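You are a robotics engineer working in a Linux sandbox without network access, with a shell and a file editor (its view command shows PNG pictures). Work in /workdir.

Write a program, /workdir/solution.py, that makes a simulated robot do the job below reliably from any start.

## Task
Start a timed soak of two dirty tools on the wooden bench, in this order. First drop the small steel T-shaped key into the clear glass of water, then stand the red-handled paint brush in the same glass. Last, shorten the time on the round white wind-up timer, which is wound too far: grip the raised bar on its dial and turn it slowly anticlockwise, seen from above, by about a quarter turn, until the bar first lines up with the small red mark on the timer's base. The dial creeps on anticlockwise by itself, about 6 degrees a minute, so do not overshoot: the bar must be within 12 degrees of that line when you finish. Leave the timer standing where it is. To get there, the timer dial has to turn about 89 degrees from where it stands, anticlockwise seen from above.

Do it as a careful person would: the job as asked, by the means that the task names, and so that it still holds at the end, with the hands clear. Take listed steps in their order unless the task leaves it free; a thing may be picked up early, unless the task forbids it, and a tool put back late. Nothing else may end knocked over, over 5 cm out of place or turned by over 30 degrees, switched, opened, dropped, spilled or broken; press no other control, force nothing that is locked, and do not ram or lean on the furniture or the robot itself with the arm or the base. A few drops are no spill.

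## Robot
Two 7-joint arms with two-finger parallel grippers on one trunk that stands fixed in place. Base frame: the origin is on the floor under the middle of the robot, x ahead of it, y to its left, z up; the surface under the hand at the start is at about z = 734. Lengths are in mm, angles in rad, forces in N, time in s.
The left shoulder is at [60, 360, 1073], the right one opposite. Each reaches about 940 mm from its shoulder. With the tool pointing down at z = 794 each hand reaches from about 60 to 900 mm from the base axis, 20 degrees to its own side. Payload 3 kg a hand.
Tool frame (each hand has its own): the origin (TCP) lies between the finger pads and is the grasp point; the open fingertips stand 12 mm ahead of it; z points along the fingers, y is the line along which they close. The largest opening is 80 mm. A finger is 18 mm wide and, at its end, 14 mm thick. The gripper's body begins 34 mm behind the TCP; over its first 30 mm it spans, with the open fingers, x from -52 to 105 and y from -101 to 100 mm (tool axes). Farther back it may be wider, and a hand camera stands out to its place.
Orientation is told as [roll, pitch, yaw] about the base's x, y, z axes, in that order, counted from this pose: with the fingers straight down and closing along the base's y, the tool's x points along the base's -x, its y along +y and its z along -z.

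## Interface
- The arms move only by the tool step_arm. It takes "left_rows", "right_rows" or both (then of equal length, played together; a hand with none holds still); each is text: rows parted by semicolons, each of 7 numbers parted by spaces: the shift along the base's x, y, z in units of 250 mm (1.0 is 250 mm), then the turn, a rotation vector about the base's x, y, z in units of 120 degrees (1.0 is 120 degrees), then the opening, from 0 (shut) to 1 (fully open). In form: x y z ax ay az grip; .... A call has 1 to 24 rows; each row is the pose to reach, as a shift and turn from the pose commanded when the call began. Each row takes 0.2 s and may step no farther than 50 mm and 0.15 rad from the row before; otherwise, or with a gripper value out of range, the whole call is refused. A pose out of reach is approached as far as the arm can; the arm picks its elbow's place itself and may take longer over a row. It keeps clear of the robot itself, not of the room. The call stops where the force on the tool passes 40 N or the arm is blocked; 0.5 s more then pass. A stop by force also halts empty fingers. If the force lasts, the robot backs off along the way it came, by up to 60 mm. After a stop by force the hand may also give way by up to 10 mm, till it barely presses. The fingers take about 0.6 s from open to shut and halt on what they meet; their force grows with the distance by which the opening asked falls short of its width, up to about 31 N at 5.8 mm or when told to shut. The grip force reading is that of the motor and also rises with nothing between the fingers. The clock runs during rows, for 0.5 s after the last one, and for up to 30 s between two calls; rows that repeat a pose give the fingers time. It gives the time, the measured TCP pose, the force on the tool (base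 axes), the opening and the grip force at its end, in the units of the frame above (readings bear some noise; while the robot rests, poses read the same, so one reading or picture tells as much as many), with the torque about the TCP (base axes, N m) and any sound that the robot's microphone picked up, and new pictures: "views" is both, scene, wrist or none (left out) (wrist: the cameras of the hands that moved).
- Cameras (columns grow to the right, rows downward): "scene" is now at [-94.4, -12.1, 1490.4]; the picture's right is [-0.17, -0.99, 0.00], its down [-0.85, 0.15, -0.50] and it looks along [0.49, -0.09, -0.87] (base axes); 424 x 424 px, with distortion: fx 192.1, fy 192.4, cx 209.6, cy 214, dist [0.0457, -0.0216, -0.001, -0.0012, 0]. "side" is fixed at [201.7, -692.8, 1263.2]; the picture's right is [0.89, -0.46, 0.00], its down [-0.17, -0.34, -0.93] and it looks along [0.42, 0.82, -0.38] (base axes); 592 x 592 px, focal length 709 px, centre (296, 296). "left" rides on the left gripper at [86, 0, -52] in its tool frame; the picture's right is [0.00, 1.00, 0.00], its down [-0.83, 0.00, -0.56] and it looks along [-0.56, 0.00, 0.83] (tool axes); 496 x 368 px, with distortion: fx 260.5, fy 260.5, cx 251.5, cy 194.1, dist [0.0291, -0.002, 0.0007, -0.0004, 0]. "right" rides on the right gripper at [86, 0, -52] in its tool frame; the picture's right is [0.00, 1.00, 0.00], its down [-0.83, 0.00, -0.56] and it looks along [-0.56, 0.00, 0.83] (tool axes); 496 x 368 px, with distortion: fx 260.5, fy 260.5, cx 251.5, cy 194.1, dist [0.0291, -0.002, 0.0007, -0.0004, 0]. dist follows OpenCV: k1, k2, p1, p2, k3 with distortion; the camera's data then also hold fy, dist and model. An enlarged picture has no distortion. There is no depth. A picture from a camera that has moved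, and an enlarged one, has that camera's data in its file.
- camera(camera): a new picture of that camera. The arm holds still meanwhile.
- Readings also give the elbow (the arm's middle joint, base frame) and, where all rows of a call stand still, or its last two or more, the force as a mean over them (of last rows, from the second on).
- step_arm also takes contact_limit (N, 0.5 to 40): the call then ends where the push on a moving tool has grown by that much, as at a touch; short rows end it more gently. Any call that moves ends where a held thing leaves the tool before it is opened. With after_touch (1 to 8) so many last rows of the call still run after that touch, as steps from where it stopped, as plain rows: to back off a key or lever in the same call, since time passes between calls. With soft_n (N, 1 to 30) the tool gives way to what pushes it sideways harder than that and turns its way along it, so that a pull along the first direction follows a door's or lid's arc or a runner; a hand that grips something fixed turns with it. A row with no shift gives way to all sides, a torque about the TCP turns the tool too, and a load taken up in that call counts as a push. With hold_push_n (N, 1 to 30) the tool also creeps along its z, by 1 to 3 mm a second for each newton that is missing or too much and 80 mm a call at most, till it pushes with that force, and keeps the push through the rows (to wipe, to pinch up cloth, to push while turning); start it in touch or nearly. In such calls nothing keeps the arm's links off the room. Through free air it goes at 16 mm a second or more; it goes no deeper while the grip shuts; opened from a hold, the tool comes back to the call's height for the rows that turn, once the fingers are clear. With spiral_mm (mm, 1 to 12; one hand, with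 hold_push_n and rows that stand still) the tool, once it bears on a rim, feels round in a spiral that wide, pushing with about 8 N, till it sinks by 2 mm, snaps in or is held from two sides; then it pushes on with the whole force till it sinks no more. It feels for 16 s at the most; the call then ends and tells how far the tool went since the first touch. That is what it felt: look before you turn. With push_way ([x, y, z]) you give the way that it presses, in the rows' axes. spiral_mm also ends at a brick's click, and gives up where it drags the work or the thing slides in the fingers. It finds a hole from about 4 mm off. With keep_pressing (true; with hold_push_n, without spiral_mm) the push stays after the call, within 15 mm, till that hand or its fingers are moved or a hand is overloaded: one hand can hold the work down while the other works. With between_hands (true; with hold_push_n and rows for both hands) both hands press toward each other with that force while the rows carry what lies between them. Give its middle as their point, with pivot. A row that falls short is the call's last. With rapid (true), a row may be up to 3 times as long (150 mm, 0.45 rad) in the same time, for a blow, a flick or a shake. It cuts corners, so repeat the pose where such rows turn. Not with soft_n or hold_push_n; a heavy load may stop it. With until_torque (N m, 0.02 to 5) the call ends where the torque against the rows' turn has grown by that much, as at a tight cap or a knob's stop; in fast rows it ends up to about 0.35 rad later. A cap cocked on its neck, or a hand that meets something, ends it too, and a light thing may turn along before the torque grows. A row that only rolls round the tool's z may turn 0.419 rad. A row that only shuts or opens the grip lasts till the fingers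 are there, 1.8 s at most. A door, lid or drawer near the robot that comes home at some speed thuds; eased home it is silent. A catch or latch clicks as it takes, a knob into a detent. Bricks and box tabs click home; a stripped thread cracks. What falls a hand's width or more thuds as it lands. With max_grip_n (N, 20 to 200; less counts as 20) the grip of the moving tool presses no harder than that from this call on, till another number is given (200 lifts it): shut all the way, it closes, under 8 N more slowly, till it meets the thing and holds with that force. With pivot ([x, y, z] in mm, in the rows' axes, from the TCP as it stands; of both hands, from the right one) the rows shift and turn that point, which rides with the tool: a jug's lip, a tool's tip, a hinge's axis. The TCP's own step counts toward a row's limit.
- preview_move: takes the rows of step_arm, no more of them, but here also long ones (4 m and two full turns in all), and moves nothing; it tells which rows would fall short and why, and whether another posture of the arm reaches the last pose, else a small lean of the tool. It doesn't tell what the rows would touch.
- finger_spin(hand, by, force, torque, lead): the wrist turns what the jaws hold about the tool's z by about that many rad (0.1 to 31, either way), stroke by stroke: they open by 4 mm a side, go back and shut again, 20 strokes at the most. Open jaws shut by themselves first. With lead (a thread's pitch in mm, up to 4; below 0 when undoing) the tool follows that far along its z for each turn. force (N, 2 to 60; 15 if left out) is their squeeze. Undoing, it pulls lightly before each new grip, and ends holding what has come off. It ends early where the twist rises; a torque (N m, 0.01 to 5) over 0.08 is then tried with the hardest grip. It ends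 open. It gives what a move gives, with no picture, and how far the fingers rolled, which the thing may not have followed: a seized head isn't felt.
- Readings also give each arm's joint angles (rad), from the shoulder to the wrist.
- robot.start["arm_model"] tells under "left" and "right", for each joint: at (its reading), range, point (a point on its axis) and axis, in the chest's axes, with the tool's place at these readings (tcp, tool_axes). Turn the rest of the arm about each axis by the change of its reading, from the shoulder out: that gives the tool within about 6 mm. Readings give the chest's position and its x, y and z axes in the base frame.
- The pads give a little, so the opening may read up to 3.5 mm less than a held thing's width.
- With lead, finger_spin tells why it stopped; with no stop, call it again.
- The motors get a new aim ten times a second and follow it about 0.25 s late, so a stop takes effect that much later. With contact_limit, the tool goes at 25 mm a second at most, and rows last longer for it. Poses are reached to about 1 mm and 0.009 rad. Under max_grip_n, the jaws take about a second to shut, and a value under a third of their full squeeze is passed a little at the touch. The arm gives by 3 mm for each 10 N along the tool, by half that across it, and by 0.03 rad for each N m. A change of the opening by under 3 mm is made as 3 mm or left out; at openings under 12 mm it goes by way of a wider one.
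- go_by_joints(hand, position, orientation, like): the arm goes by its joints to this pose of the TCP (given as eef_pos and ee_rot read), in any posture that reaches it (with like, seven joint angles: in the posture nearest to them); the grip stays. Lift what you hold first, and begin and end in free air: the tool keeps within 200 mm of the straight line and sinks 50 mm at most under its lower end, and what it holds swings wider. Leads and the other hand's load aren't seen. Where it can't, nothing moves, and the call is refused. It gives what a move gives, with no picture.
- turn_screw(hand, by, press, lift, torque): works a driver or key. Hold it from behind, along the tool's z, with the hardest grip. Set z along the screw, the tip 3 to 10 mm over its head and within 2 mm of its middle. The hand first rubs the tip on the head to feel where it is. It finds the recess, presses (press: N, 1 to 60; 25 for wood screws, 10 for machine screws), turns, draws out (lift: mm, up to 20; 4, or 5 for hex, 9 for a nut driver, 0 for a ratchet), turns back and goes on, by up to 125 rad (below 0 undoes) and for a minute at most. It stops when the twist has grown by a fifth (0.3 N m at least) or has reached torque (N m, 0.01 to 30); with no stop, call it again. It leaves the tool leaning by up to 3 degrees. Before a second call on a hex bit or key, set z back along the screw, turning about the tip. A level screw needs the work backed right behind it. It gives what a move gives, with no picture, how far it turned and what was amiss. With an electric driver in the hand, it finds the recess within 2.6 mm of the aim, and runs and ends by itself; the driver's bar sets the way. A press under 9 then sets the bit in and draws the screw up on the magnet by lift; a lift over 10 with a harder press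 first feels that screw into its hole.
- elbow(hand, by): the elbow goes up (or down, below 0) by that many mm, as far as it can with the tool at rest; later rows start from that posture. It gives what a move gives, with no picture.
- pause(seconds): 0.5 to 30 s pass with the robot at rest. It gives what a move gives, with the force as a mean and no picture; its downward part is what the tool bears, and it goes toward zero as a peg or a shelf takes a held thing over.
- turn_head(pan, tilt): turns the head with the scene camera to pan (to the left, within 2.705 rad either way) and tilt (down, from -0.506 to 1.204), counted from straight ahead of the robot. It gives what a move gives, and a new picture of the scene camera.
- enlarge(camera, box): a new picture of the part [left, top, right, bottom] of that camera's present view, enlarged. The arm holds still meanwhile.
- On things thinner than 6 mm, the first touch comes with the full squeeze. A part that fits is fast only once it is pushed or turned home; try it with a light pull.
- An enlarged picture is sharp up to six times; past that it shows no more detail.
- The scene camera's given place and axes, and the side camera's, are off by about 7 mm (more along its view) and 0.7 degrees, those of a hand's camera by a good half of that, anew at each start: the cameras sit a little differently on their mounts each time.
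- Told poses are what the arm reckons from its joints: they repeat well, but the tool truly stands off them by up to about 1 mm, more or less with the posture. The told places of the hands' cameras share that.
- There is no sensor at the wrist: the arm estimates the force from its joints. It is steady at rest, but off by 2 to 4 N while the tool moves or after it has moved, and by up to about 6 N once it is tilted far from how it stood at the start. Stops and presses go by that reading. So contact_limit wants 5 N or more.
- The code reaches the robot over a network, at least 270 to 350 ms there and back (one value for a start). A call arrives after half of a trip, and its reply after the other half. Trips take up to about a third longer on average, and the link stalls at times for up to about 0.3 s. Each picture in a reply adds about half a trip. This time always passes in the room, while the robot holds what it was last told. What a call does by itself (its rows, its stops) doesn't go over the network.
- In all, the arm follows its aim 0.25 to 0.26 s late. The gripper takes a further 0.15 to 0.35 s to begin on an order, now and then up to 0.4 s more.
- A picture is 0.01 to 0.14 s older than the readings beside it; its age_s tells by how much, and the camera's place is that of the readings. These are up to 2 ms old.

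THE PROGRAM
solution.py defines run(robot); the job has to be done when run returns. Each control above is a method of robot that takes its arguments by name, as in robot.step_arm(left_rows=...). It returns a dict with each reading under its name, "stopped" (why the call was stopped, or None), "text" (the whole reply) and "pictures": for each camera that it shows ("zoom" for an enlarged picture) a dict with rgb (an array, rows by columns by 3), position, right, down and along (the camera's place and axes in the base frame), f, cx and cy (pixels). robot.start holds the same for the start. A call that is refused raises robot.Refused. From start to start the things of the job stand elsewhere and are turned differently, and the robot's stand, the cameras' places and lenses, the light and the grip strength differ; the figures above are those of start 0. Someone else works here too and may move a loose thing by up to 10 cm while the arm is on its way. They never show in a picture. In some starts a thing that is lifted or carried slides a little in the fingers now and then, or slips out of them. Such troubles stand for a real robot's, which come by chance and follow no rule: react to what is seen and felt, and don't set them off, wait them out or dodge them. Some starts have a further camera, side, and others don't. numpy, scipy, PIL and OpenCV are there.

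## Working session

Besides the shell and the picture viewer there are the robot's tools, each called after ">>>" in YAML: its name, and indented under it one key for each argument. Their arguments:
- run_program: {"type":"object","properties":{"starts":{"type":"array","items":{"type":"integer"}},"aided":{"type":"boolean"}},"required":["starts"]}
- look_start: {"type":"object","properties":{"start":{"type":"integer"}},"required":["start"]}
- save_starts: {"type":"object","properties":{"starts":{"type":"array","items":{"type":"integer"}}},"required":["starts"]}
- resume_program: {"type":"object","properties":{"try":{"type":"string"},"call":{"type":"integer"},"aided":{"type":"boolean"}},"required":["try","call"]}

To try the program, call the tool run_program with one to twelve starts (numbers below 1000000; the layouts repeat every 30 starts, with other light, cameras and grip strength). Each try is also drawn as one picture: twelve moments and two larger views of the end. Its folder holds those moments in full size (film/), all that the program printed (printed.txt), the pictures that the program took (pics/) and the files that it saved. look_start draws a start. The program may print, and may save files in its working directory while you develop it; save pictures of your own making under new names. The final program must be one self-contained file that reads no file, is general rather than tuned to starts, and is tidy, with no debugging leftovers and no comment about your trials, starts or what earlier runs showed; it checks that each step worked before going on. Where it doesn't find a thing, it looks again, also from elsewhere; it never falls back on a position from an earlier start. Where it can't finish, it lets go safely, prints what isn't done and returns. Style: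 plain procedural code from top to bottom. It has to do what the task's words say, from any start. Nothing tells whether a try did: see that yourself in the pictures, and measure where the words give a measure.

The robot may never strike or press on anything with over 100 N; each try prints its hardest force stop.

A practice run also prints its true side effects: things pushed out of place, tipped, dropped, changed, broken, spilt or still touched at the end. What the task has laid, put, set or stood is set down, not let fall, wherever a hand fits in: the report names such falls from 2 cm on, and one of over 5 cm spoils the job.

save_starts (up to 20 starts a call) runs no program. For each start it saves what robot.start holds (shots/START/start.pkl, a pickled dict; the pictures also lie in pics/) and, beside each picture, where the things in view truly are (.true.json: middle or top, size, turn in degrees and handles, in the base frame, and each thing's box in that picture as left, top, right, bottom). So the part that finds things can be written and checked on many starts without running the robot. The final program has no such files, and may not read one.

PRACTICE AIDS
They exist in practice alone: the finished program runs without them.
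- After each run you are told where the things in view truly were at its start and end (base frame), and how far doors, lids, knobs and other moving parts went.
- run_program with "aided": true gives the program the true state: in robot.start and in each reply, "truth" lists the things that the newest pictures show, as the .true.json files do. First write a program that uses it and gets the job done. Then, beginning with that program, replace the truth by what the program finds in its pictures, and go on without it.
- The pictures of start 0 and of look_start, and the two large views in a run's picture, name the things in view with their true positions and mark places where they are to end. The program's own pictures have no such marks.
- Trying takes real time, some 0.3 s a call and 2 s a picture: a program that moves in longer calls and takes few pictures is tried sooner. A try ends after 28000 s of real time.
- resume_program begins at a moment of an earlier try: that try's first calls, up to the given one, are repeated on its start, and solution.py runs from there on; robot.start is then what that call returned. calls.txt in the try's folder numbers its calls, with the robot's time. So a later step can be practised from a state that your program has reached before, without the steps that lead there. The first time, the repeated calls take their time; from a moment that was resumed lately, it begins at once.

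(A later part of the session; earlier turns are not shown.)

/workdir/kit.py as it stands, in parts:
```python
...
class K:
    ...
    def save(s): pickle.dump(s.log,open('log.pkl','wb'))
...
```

View /workdir/view/ends060.png

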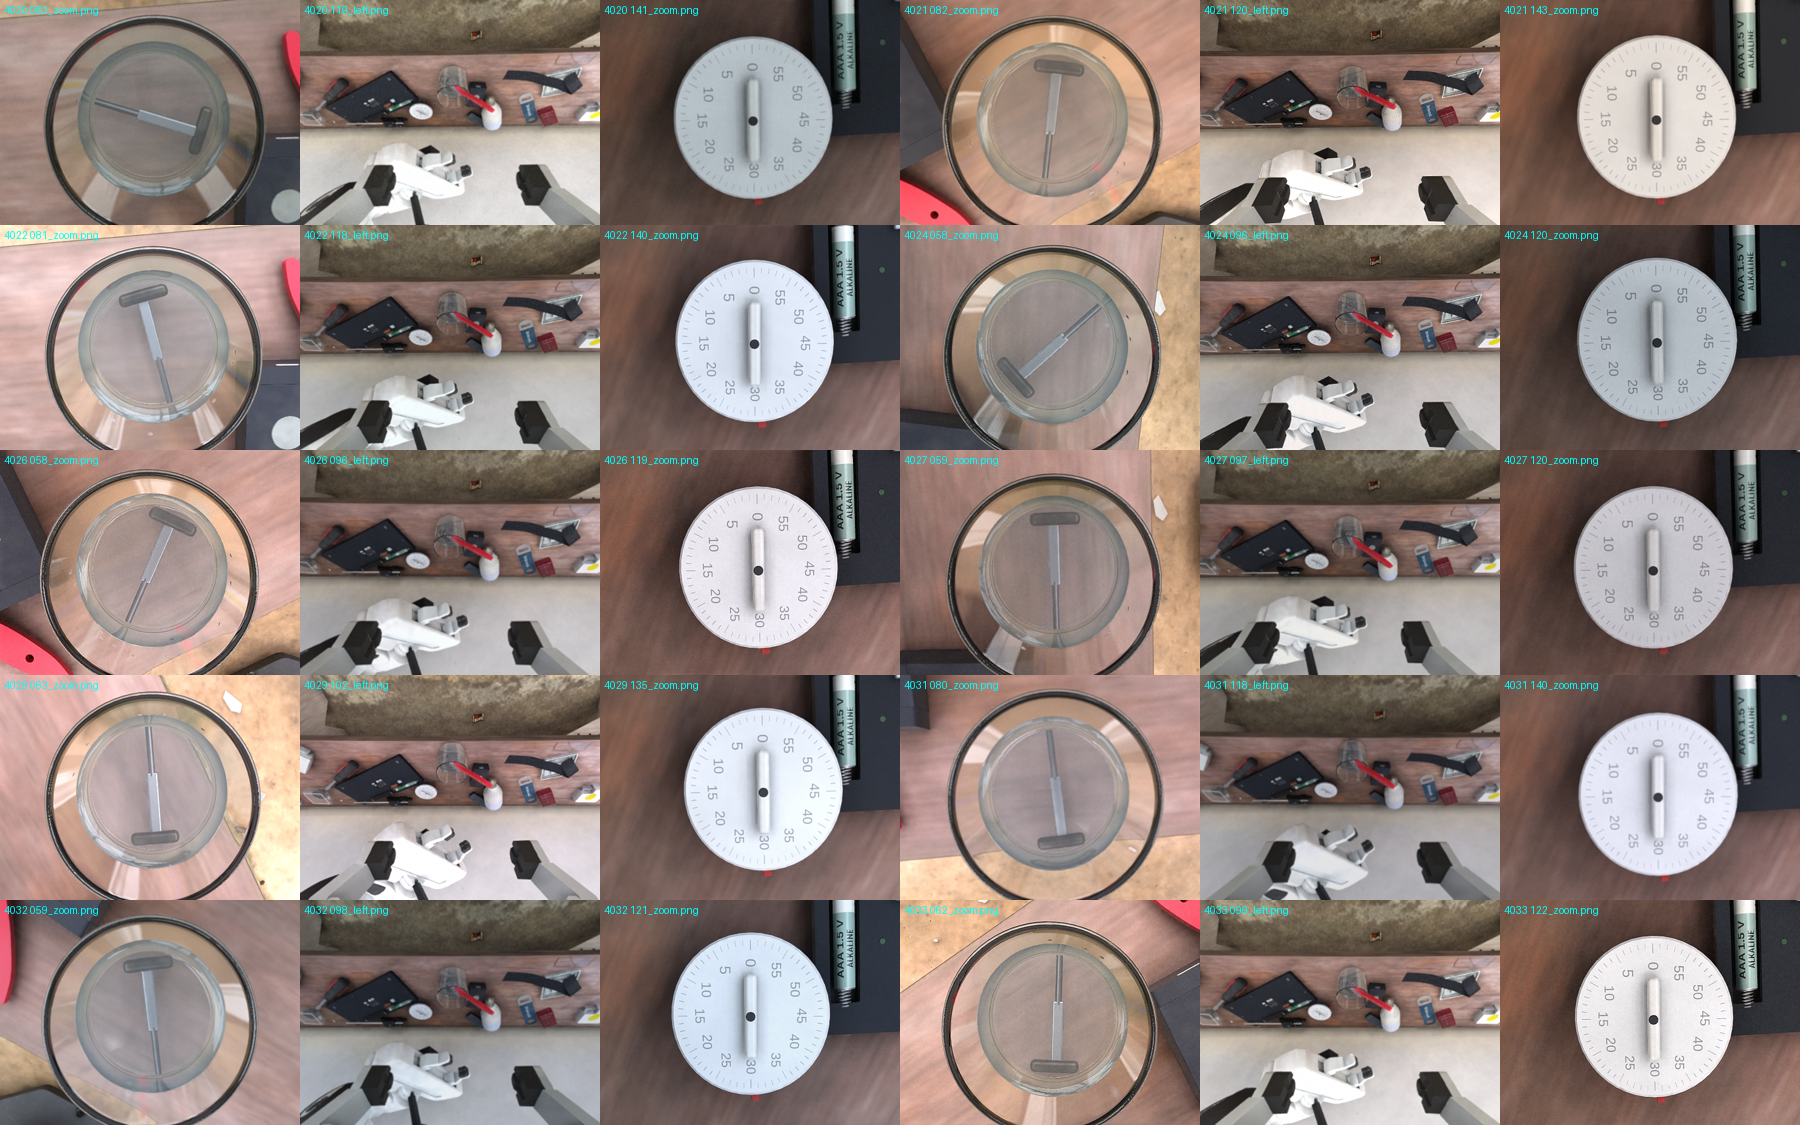

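```bash
cd /workdir && sed -n '76,109p' runs/060_start4029/calls.txt | tr '\n' ';'; echo; for s in 4020 4021 4022 4031; do sed -n '27,48p' runs/060_start$s/calls.txt | tr '\n' ';'; echo; done; for d in runs/059_* runs/060_*; do echo -n "$d "; awk '{n[NR]=$4} END{k=0; for(i=2;i<=NR;i++) if(n[i]=="camera"&&n[i-1]=="camera") k=i; c=0; for(i=k;i<=NR;i++) if(n[i]=="enlarge") c++; print "dial readings", c}' $d/calls.txt; done; python3 - <<'E'
import glob
from PIL import Image, ImageDraw
W,H=496,368
M=Image.new('RGB',(3*W,4*H))
for i,s in enumerate((4020,4021,4022,4031)):
    r=sorted(glob.glob(f'runs/060_start{s}/pics/*right.png'))
    for j,f in enumerate((r[7],r[8],r[10])):
        im=Image.open(f).convert('RGB').resize((W,H))
        ImageDraw.Draw(im).text((4,4),f'{s} '+f.split('/')[-1],fill=(0,255,255))
        M.paste(im,(j*W,i*H))
M.save('view/retry060.png')
E
```

```text
76 161.8 s enlarge;77 163.0 s step_arm;78 164.3 s step_arm;79 166.5 s step_arm;80 166.8 s camera;81 167.3 s camera;82 170.7 s step_arm;83 176.3 s step_arm;84 178.6 s step_arm;85 178.9 s enlarge;86 180.5 s preview_move;87 184.9 s step_arm;88 185.9 s step_arm;89 188.1 s step_arm;90 189.2 s step_arm;91 190.6 s step_arm;92 194.6 s step_arm;93 194.9 s enlarge;94 196.4 s preview_move;95 200.8 s step_arm;96 201.8 s step_arm;97 207.1 s step_arm;98 208.1 s step_arm;99 209.4 s step_arm;100 211.4 s step_arm;101 216.6 s step_arm;102 219.0 s step_arm;103 220.8 s step_arm;104 222.2 s step_arm;105 223.4 s step_arm;106 225.0 s step_arm;107 227.9 s step_arm;108 228.2 s enlarge;109 232.5 s step_arm;
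27 66.8 s preview_move;28 72.0 s step_arm;29 74.3 s step_arm;30 74.7 s camera;31 77.4 s step_arm;32 78.5 s step_arm;33 85.0 s step_arm;34 86.0 s step_arm;35 87.5 s step_arm;36 89.1 s step_arm;37 91.0 s step_arm;38 92.7 s step_arm;39 94.7 s step_arm;40 95.1 s camera;41 97.5 s step_arm;42 97.9 s camera;43 100.0 s step_arm;44 100.4 s camera;45 103.0 s step_arm;46 103.4 s camera;47 105.9 s preview_move;48 109.8 s step_arm;
27 70.0 s preview_move;28 75.4 s step_arm;29 76.7 s step_arm;30 77.1 s camera;31 79.3 s step_arm;32 80.4 s step_arm;33 87.0 s step_arm;34 88.3 s step_arm;35 89.8 s step_arm;36 91.3 s step_arm;37 93.3 s step_arm;38 95.0 s step_arm;39 97.4 s step_arm;40 97.8 s camera;41 99.7 s step_arm;42 100.1 s camera;43 102.1 s step_arm;44 102.5 s camera;45 104.4 s step_arm;46 104.9 s camera;47 107.9 s preview_move;48 111.6 s step_arm;
27 66.1 s preview_move;28 68.9 s step_arm;29 69.3 s camera;30 71.3 s step_arm;31 72.3 s step_arm;32 79.1 s step_arm;33 80.1 s step_arm;34 81.5 s step_arm;35 82.9 s step_arm;36 84.7 s step_arm;37 86.4 s step_arm;38 88.4 s step_arm;39 88.8 s camera;40 94.3 s step_arm;41 95.9 s step_arm;42 96.2 s camera;43 98.3 s step_arm;44 98.6 s camera;45 100.6 s step_arm;46 101.0 s camera;47 103.5 s preview_move;48 107.1 s step_arm;
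27 63.7 s preview_move;28 67.0 s step_arm;29 67.3 s camera;30 69.4 s step_arm;31 70.4 s step_arm;32 77.0 s step_arm;33 78.0 s step_arm;34 79.4 s step_arm;35 80.8 s step_arm;36 82.6 s step_arm;37 84.2 s step_arm;38 86.2 s step_arm;39 86.5 s camera;40 91.3 s step_arm;41 91.6 s camera;42 93.6 s step_arm;43 93.9 s camera;44 95.8 s step_arm;45 96.1 s camera;46 99.8 s preview_move;47 104.8 s step_arm;48 106.4 s step_arm;
runs/059_start3003 dial readings 2
runs/059_start3005 dial readings 3
runs/059_start3010 dial readings 4
runs/059_start3014 dial readings 2
runs/059_start3020 dial readings 3
runs/059_start3027 dial readings 4
runs/059_start3029 dial readings 4
runs/059_start3038 dial readings 2
runs/059_start3046 dial readings 2
runs/059_start3053 dial readings 2
runs/060_start4020 dial readings 2
runs/060_start4021 dial readings 2
runs/060_start4022 dial readings 2
runs/060_start4024 dial readings 2
runs/060_start4026 dial readings 2
runs/060_start4027 dial readings 2
runs/060_start4029 dial readings 3
runs/060_start4031 dial readings 2
runs/060_start4032 dial readings 2
runs/060_start4033 dial readings 2
```

View /workdir/view/retry060.png

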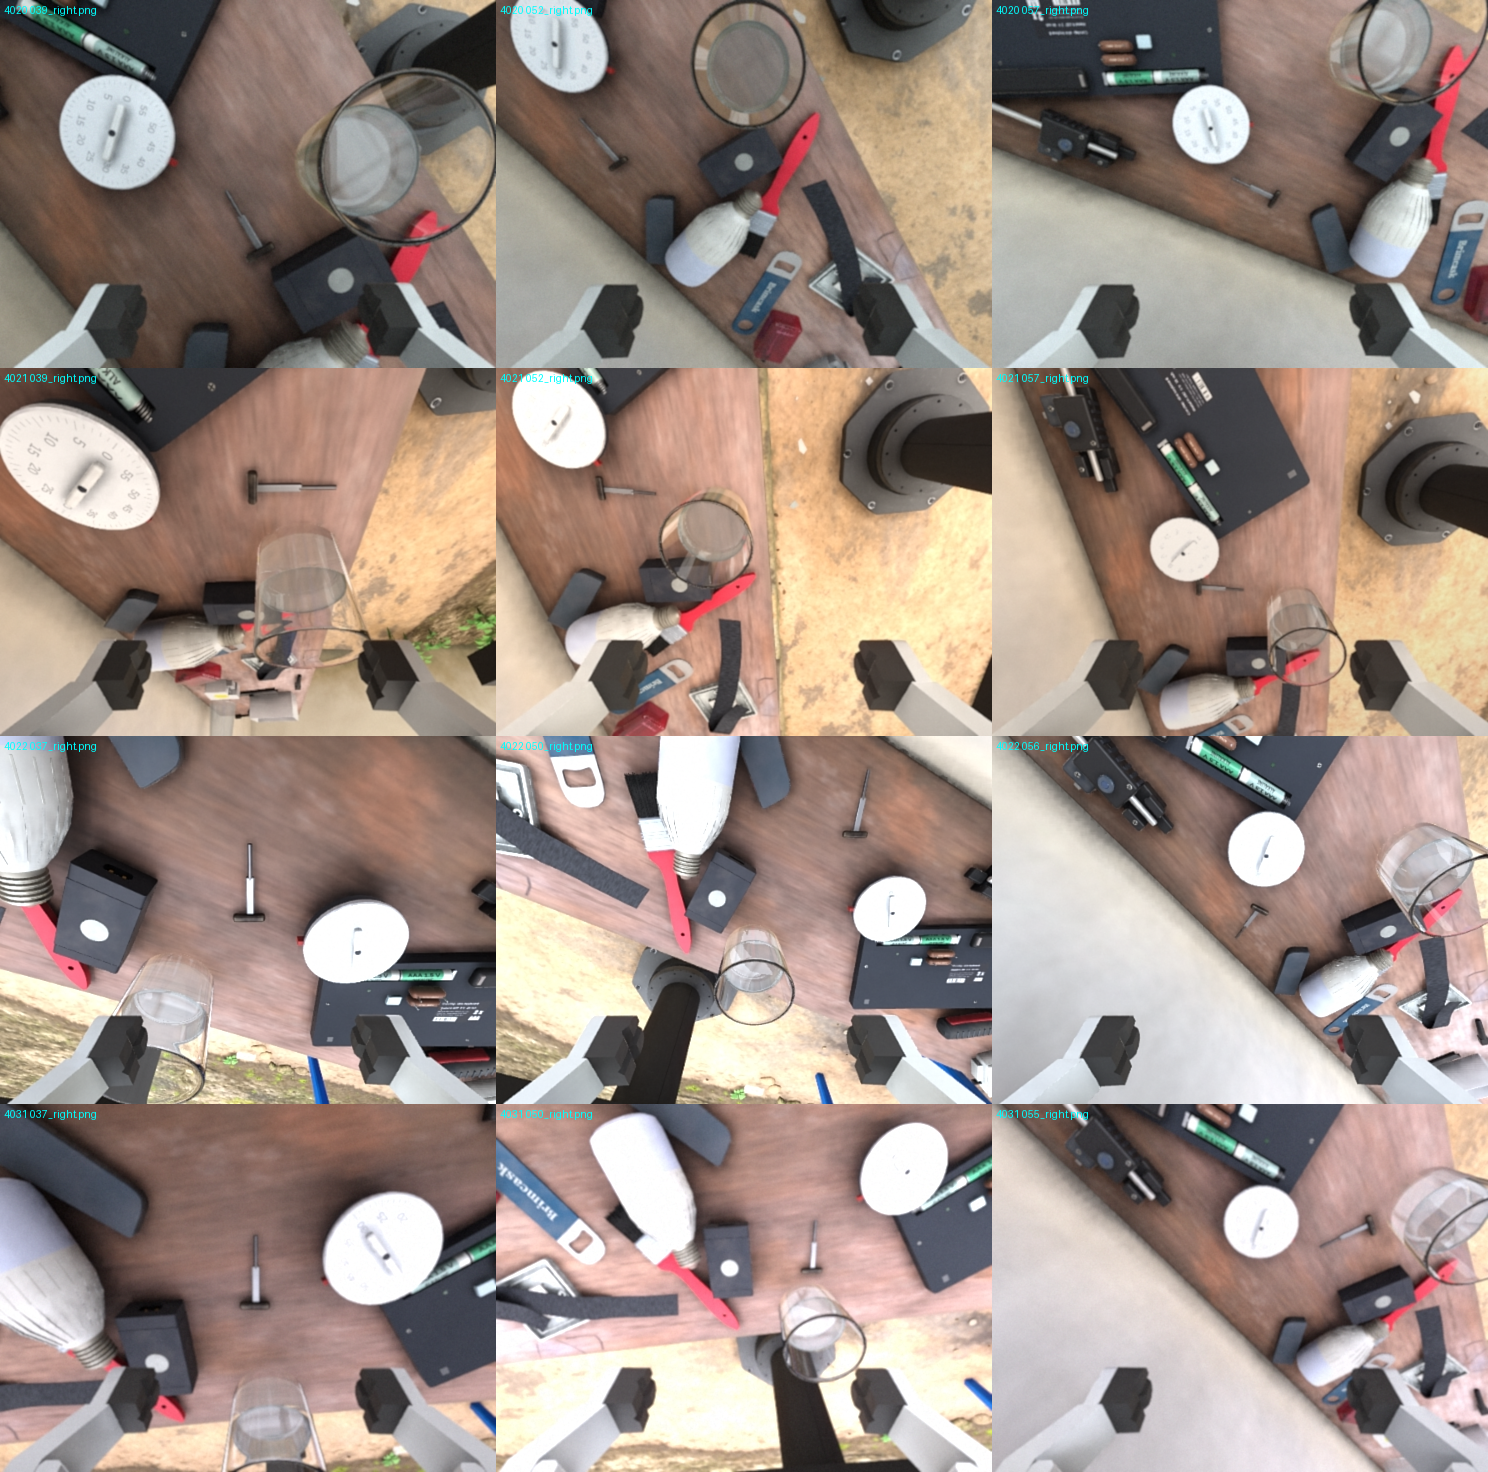

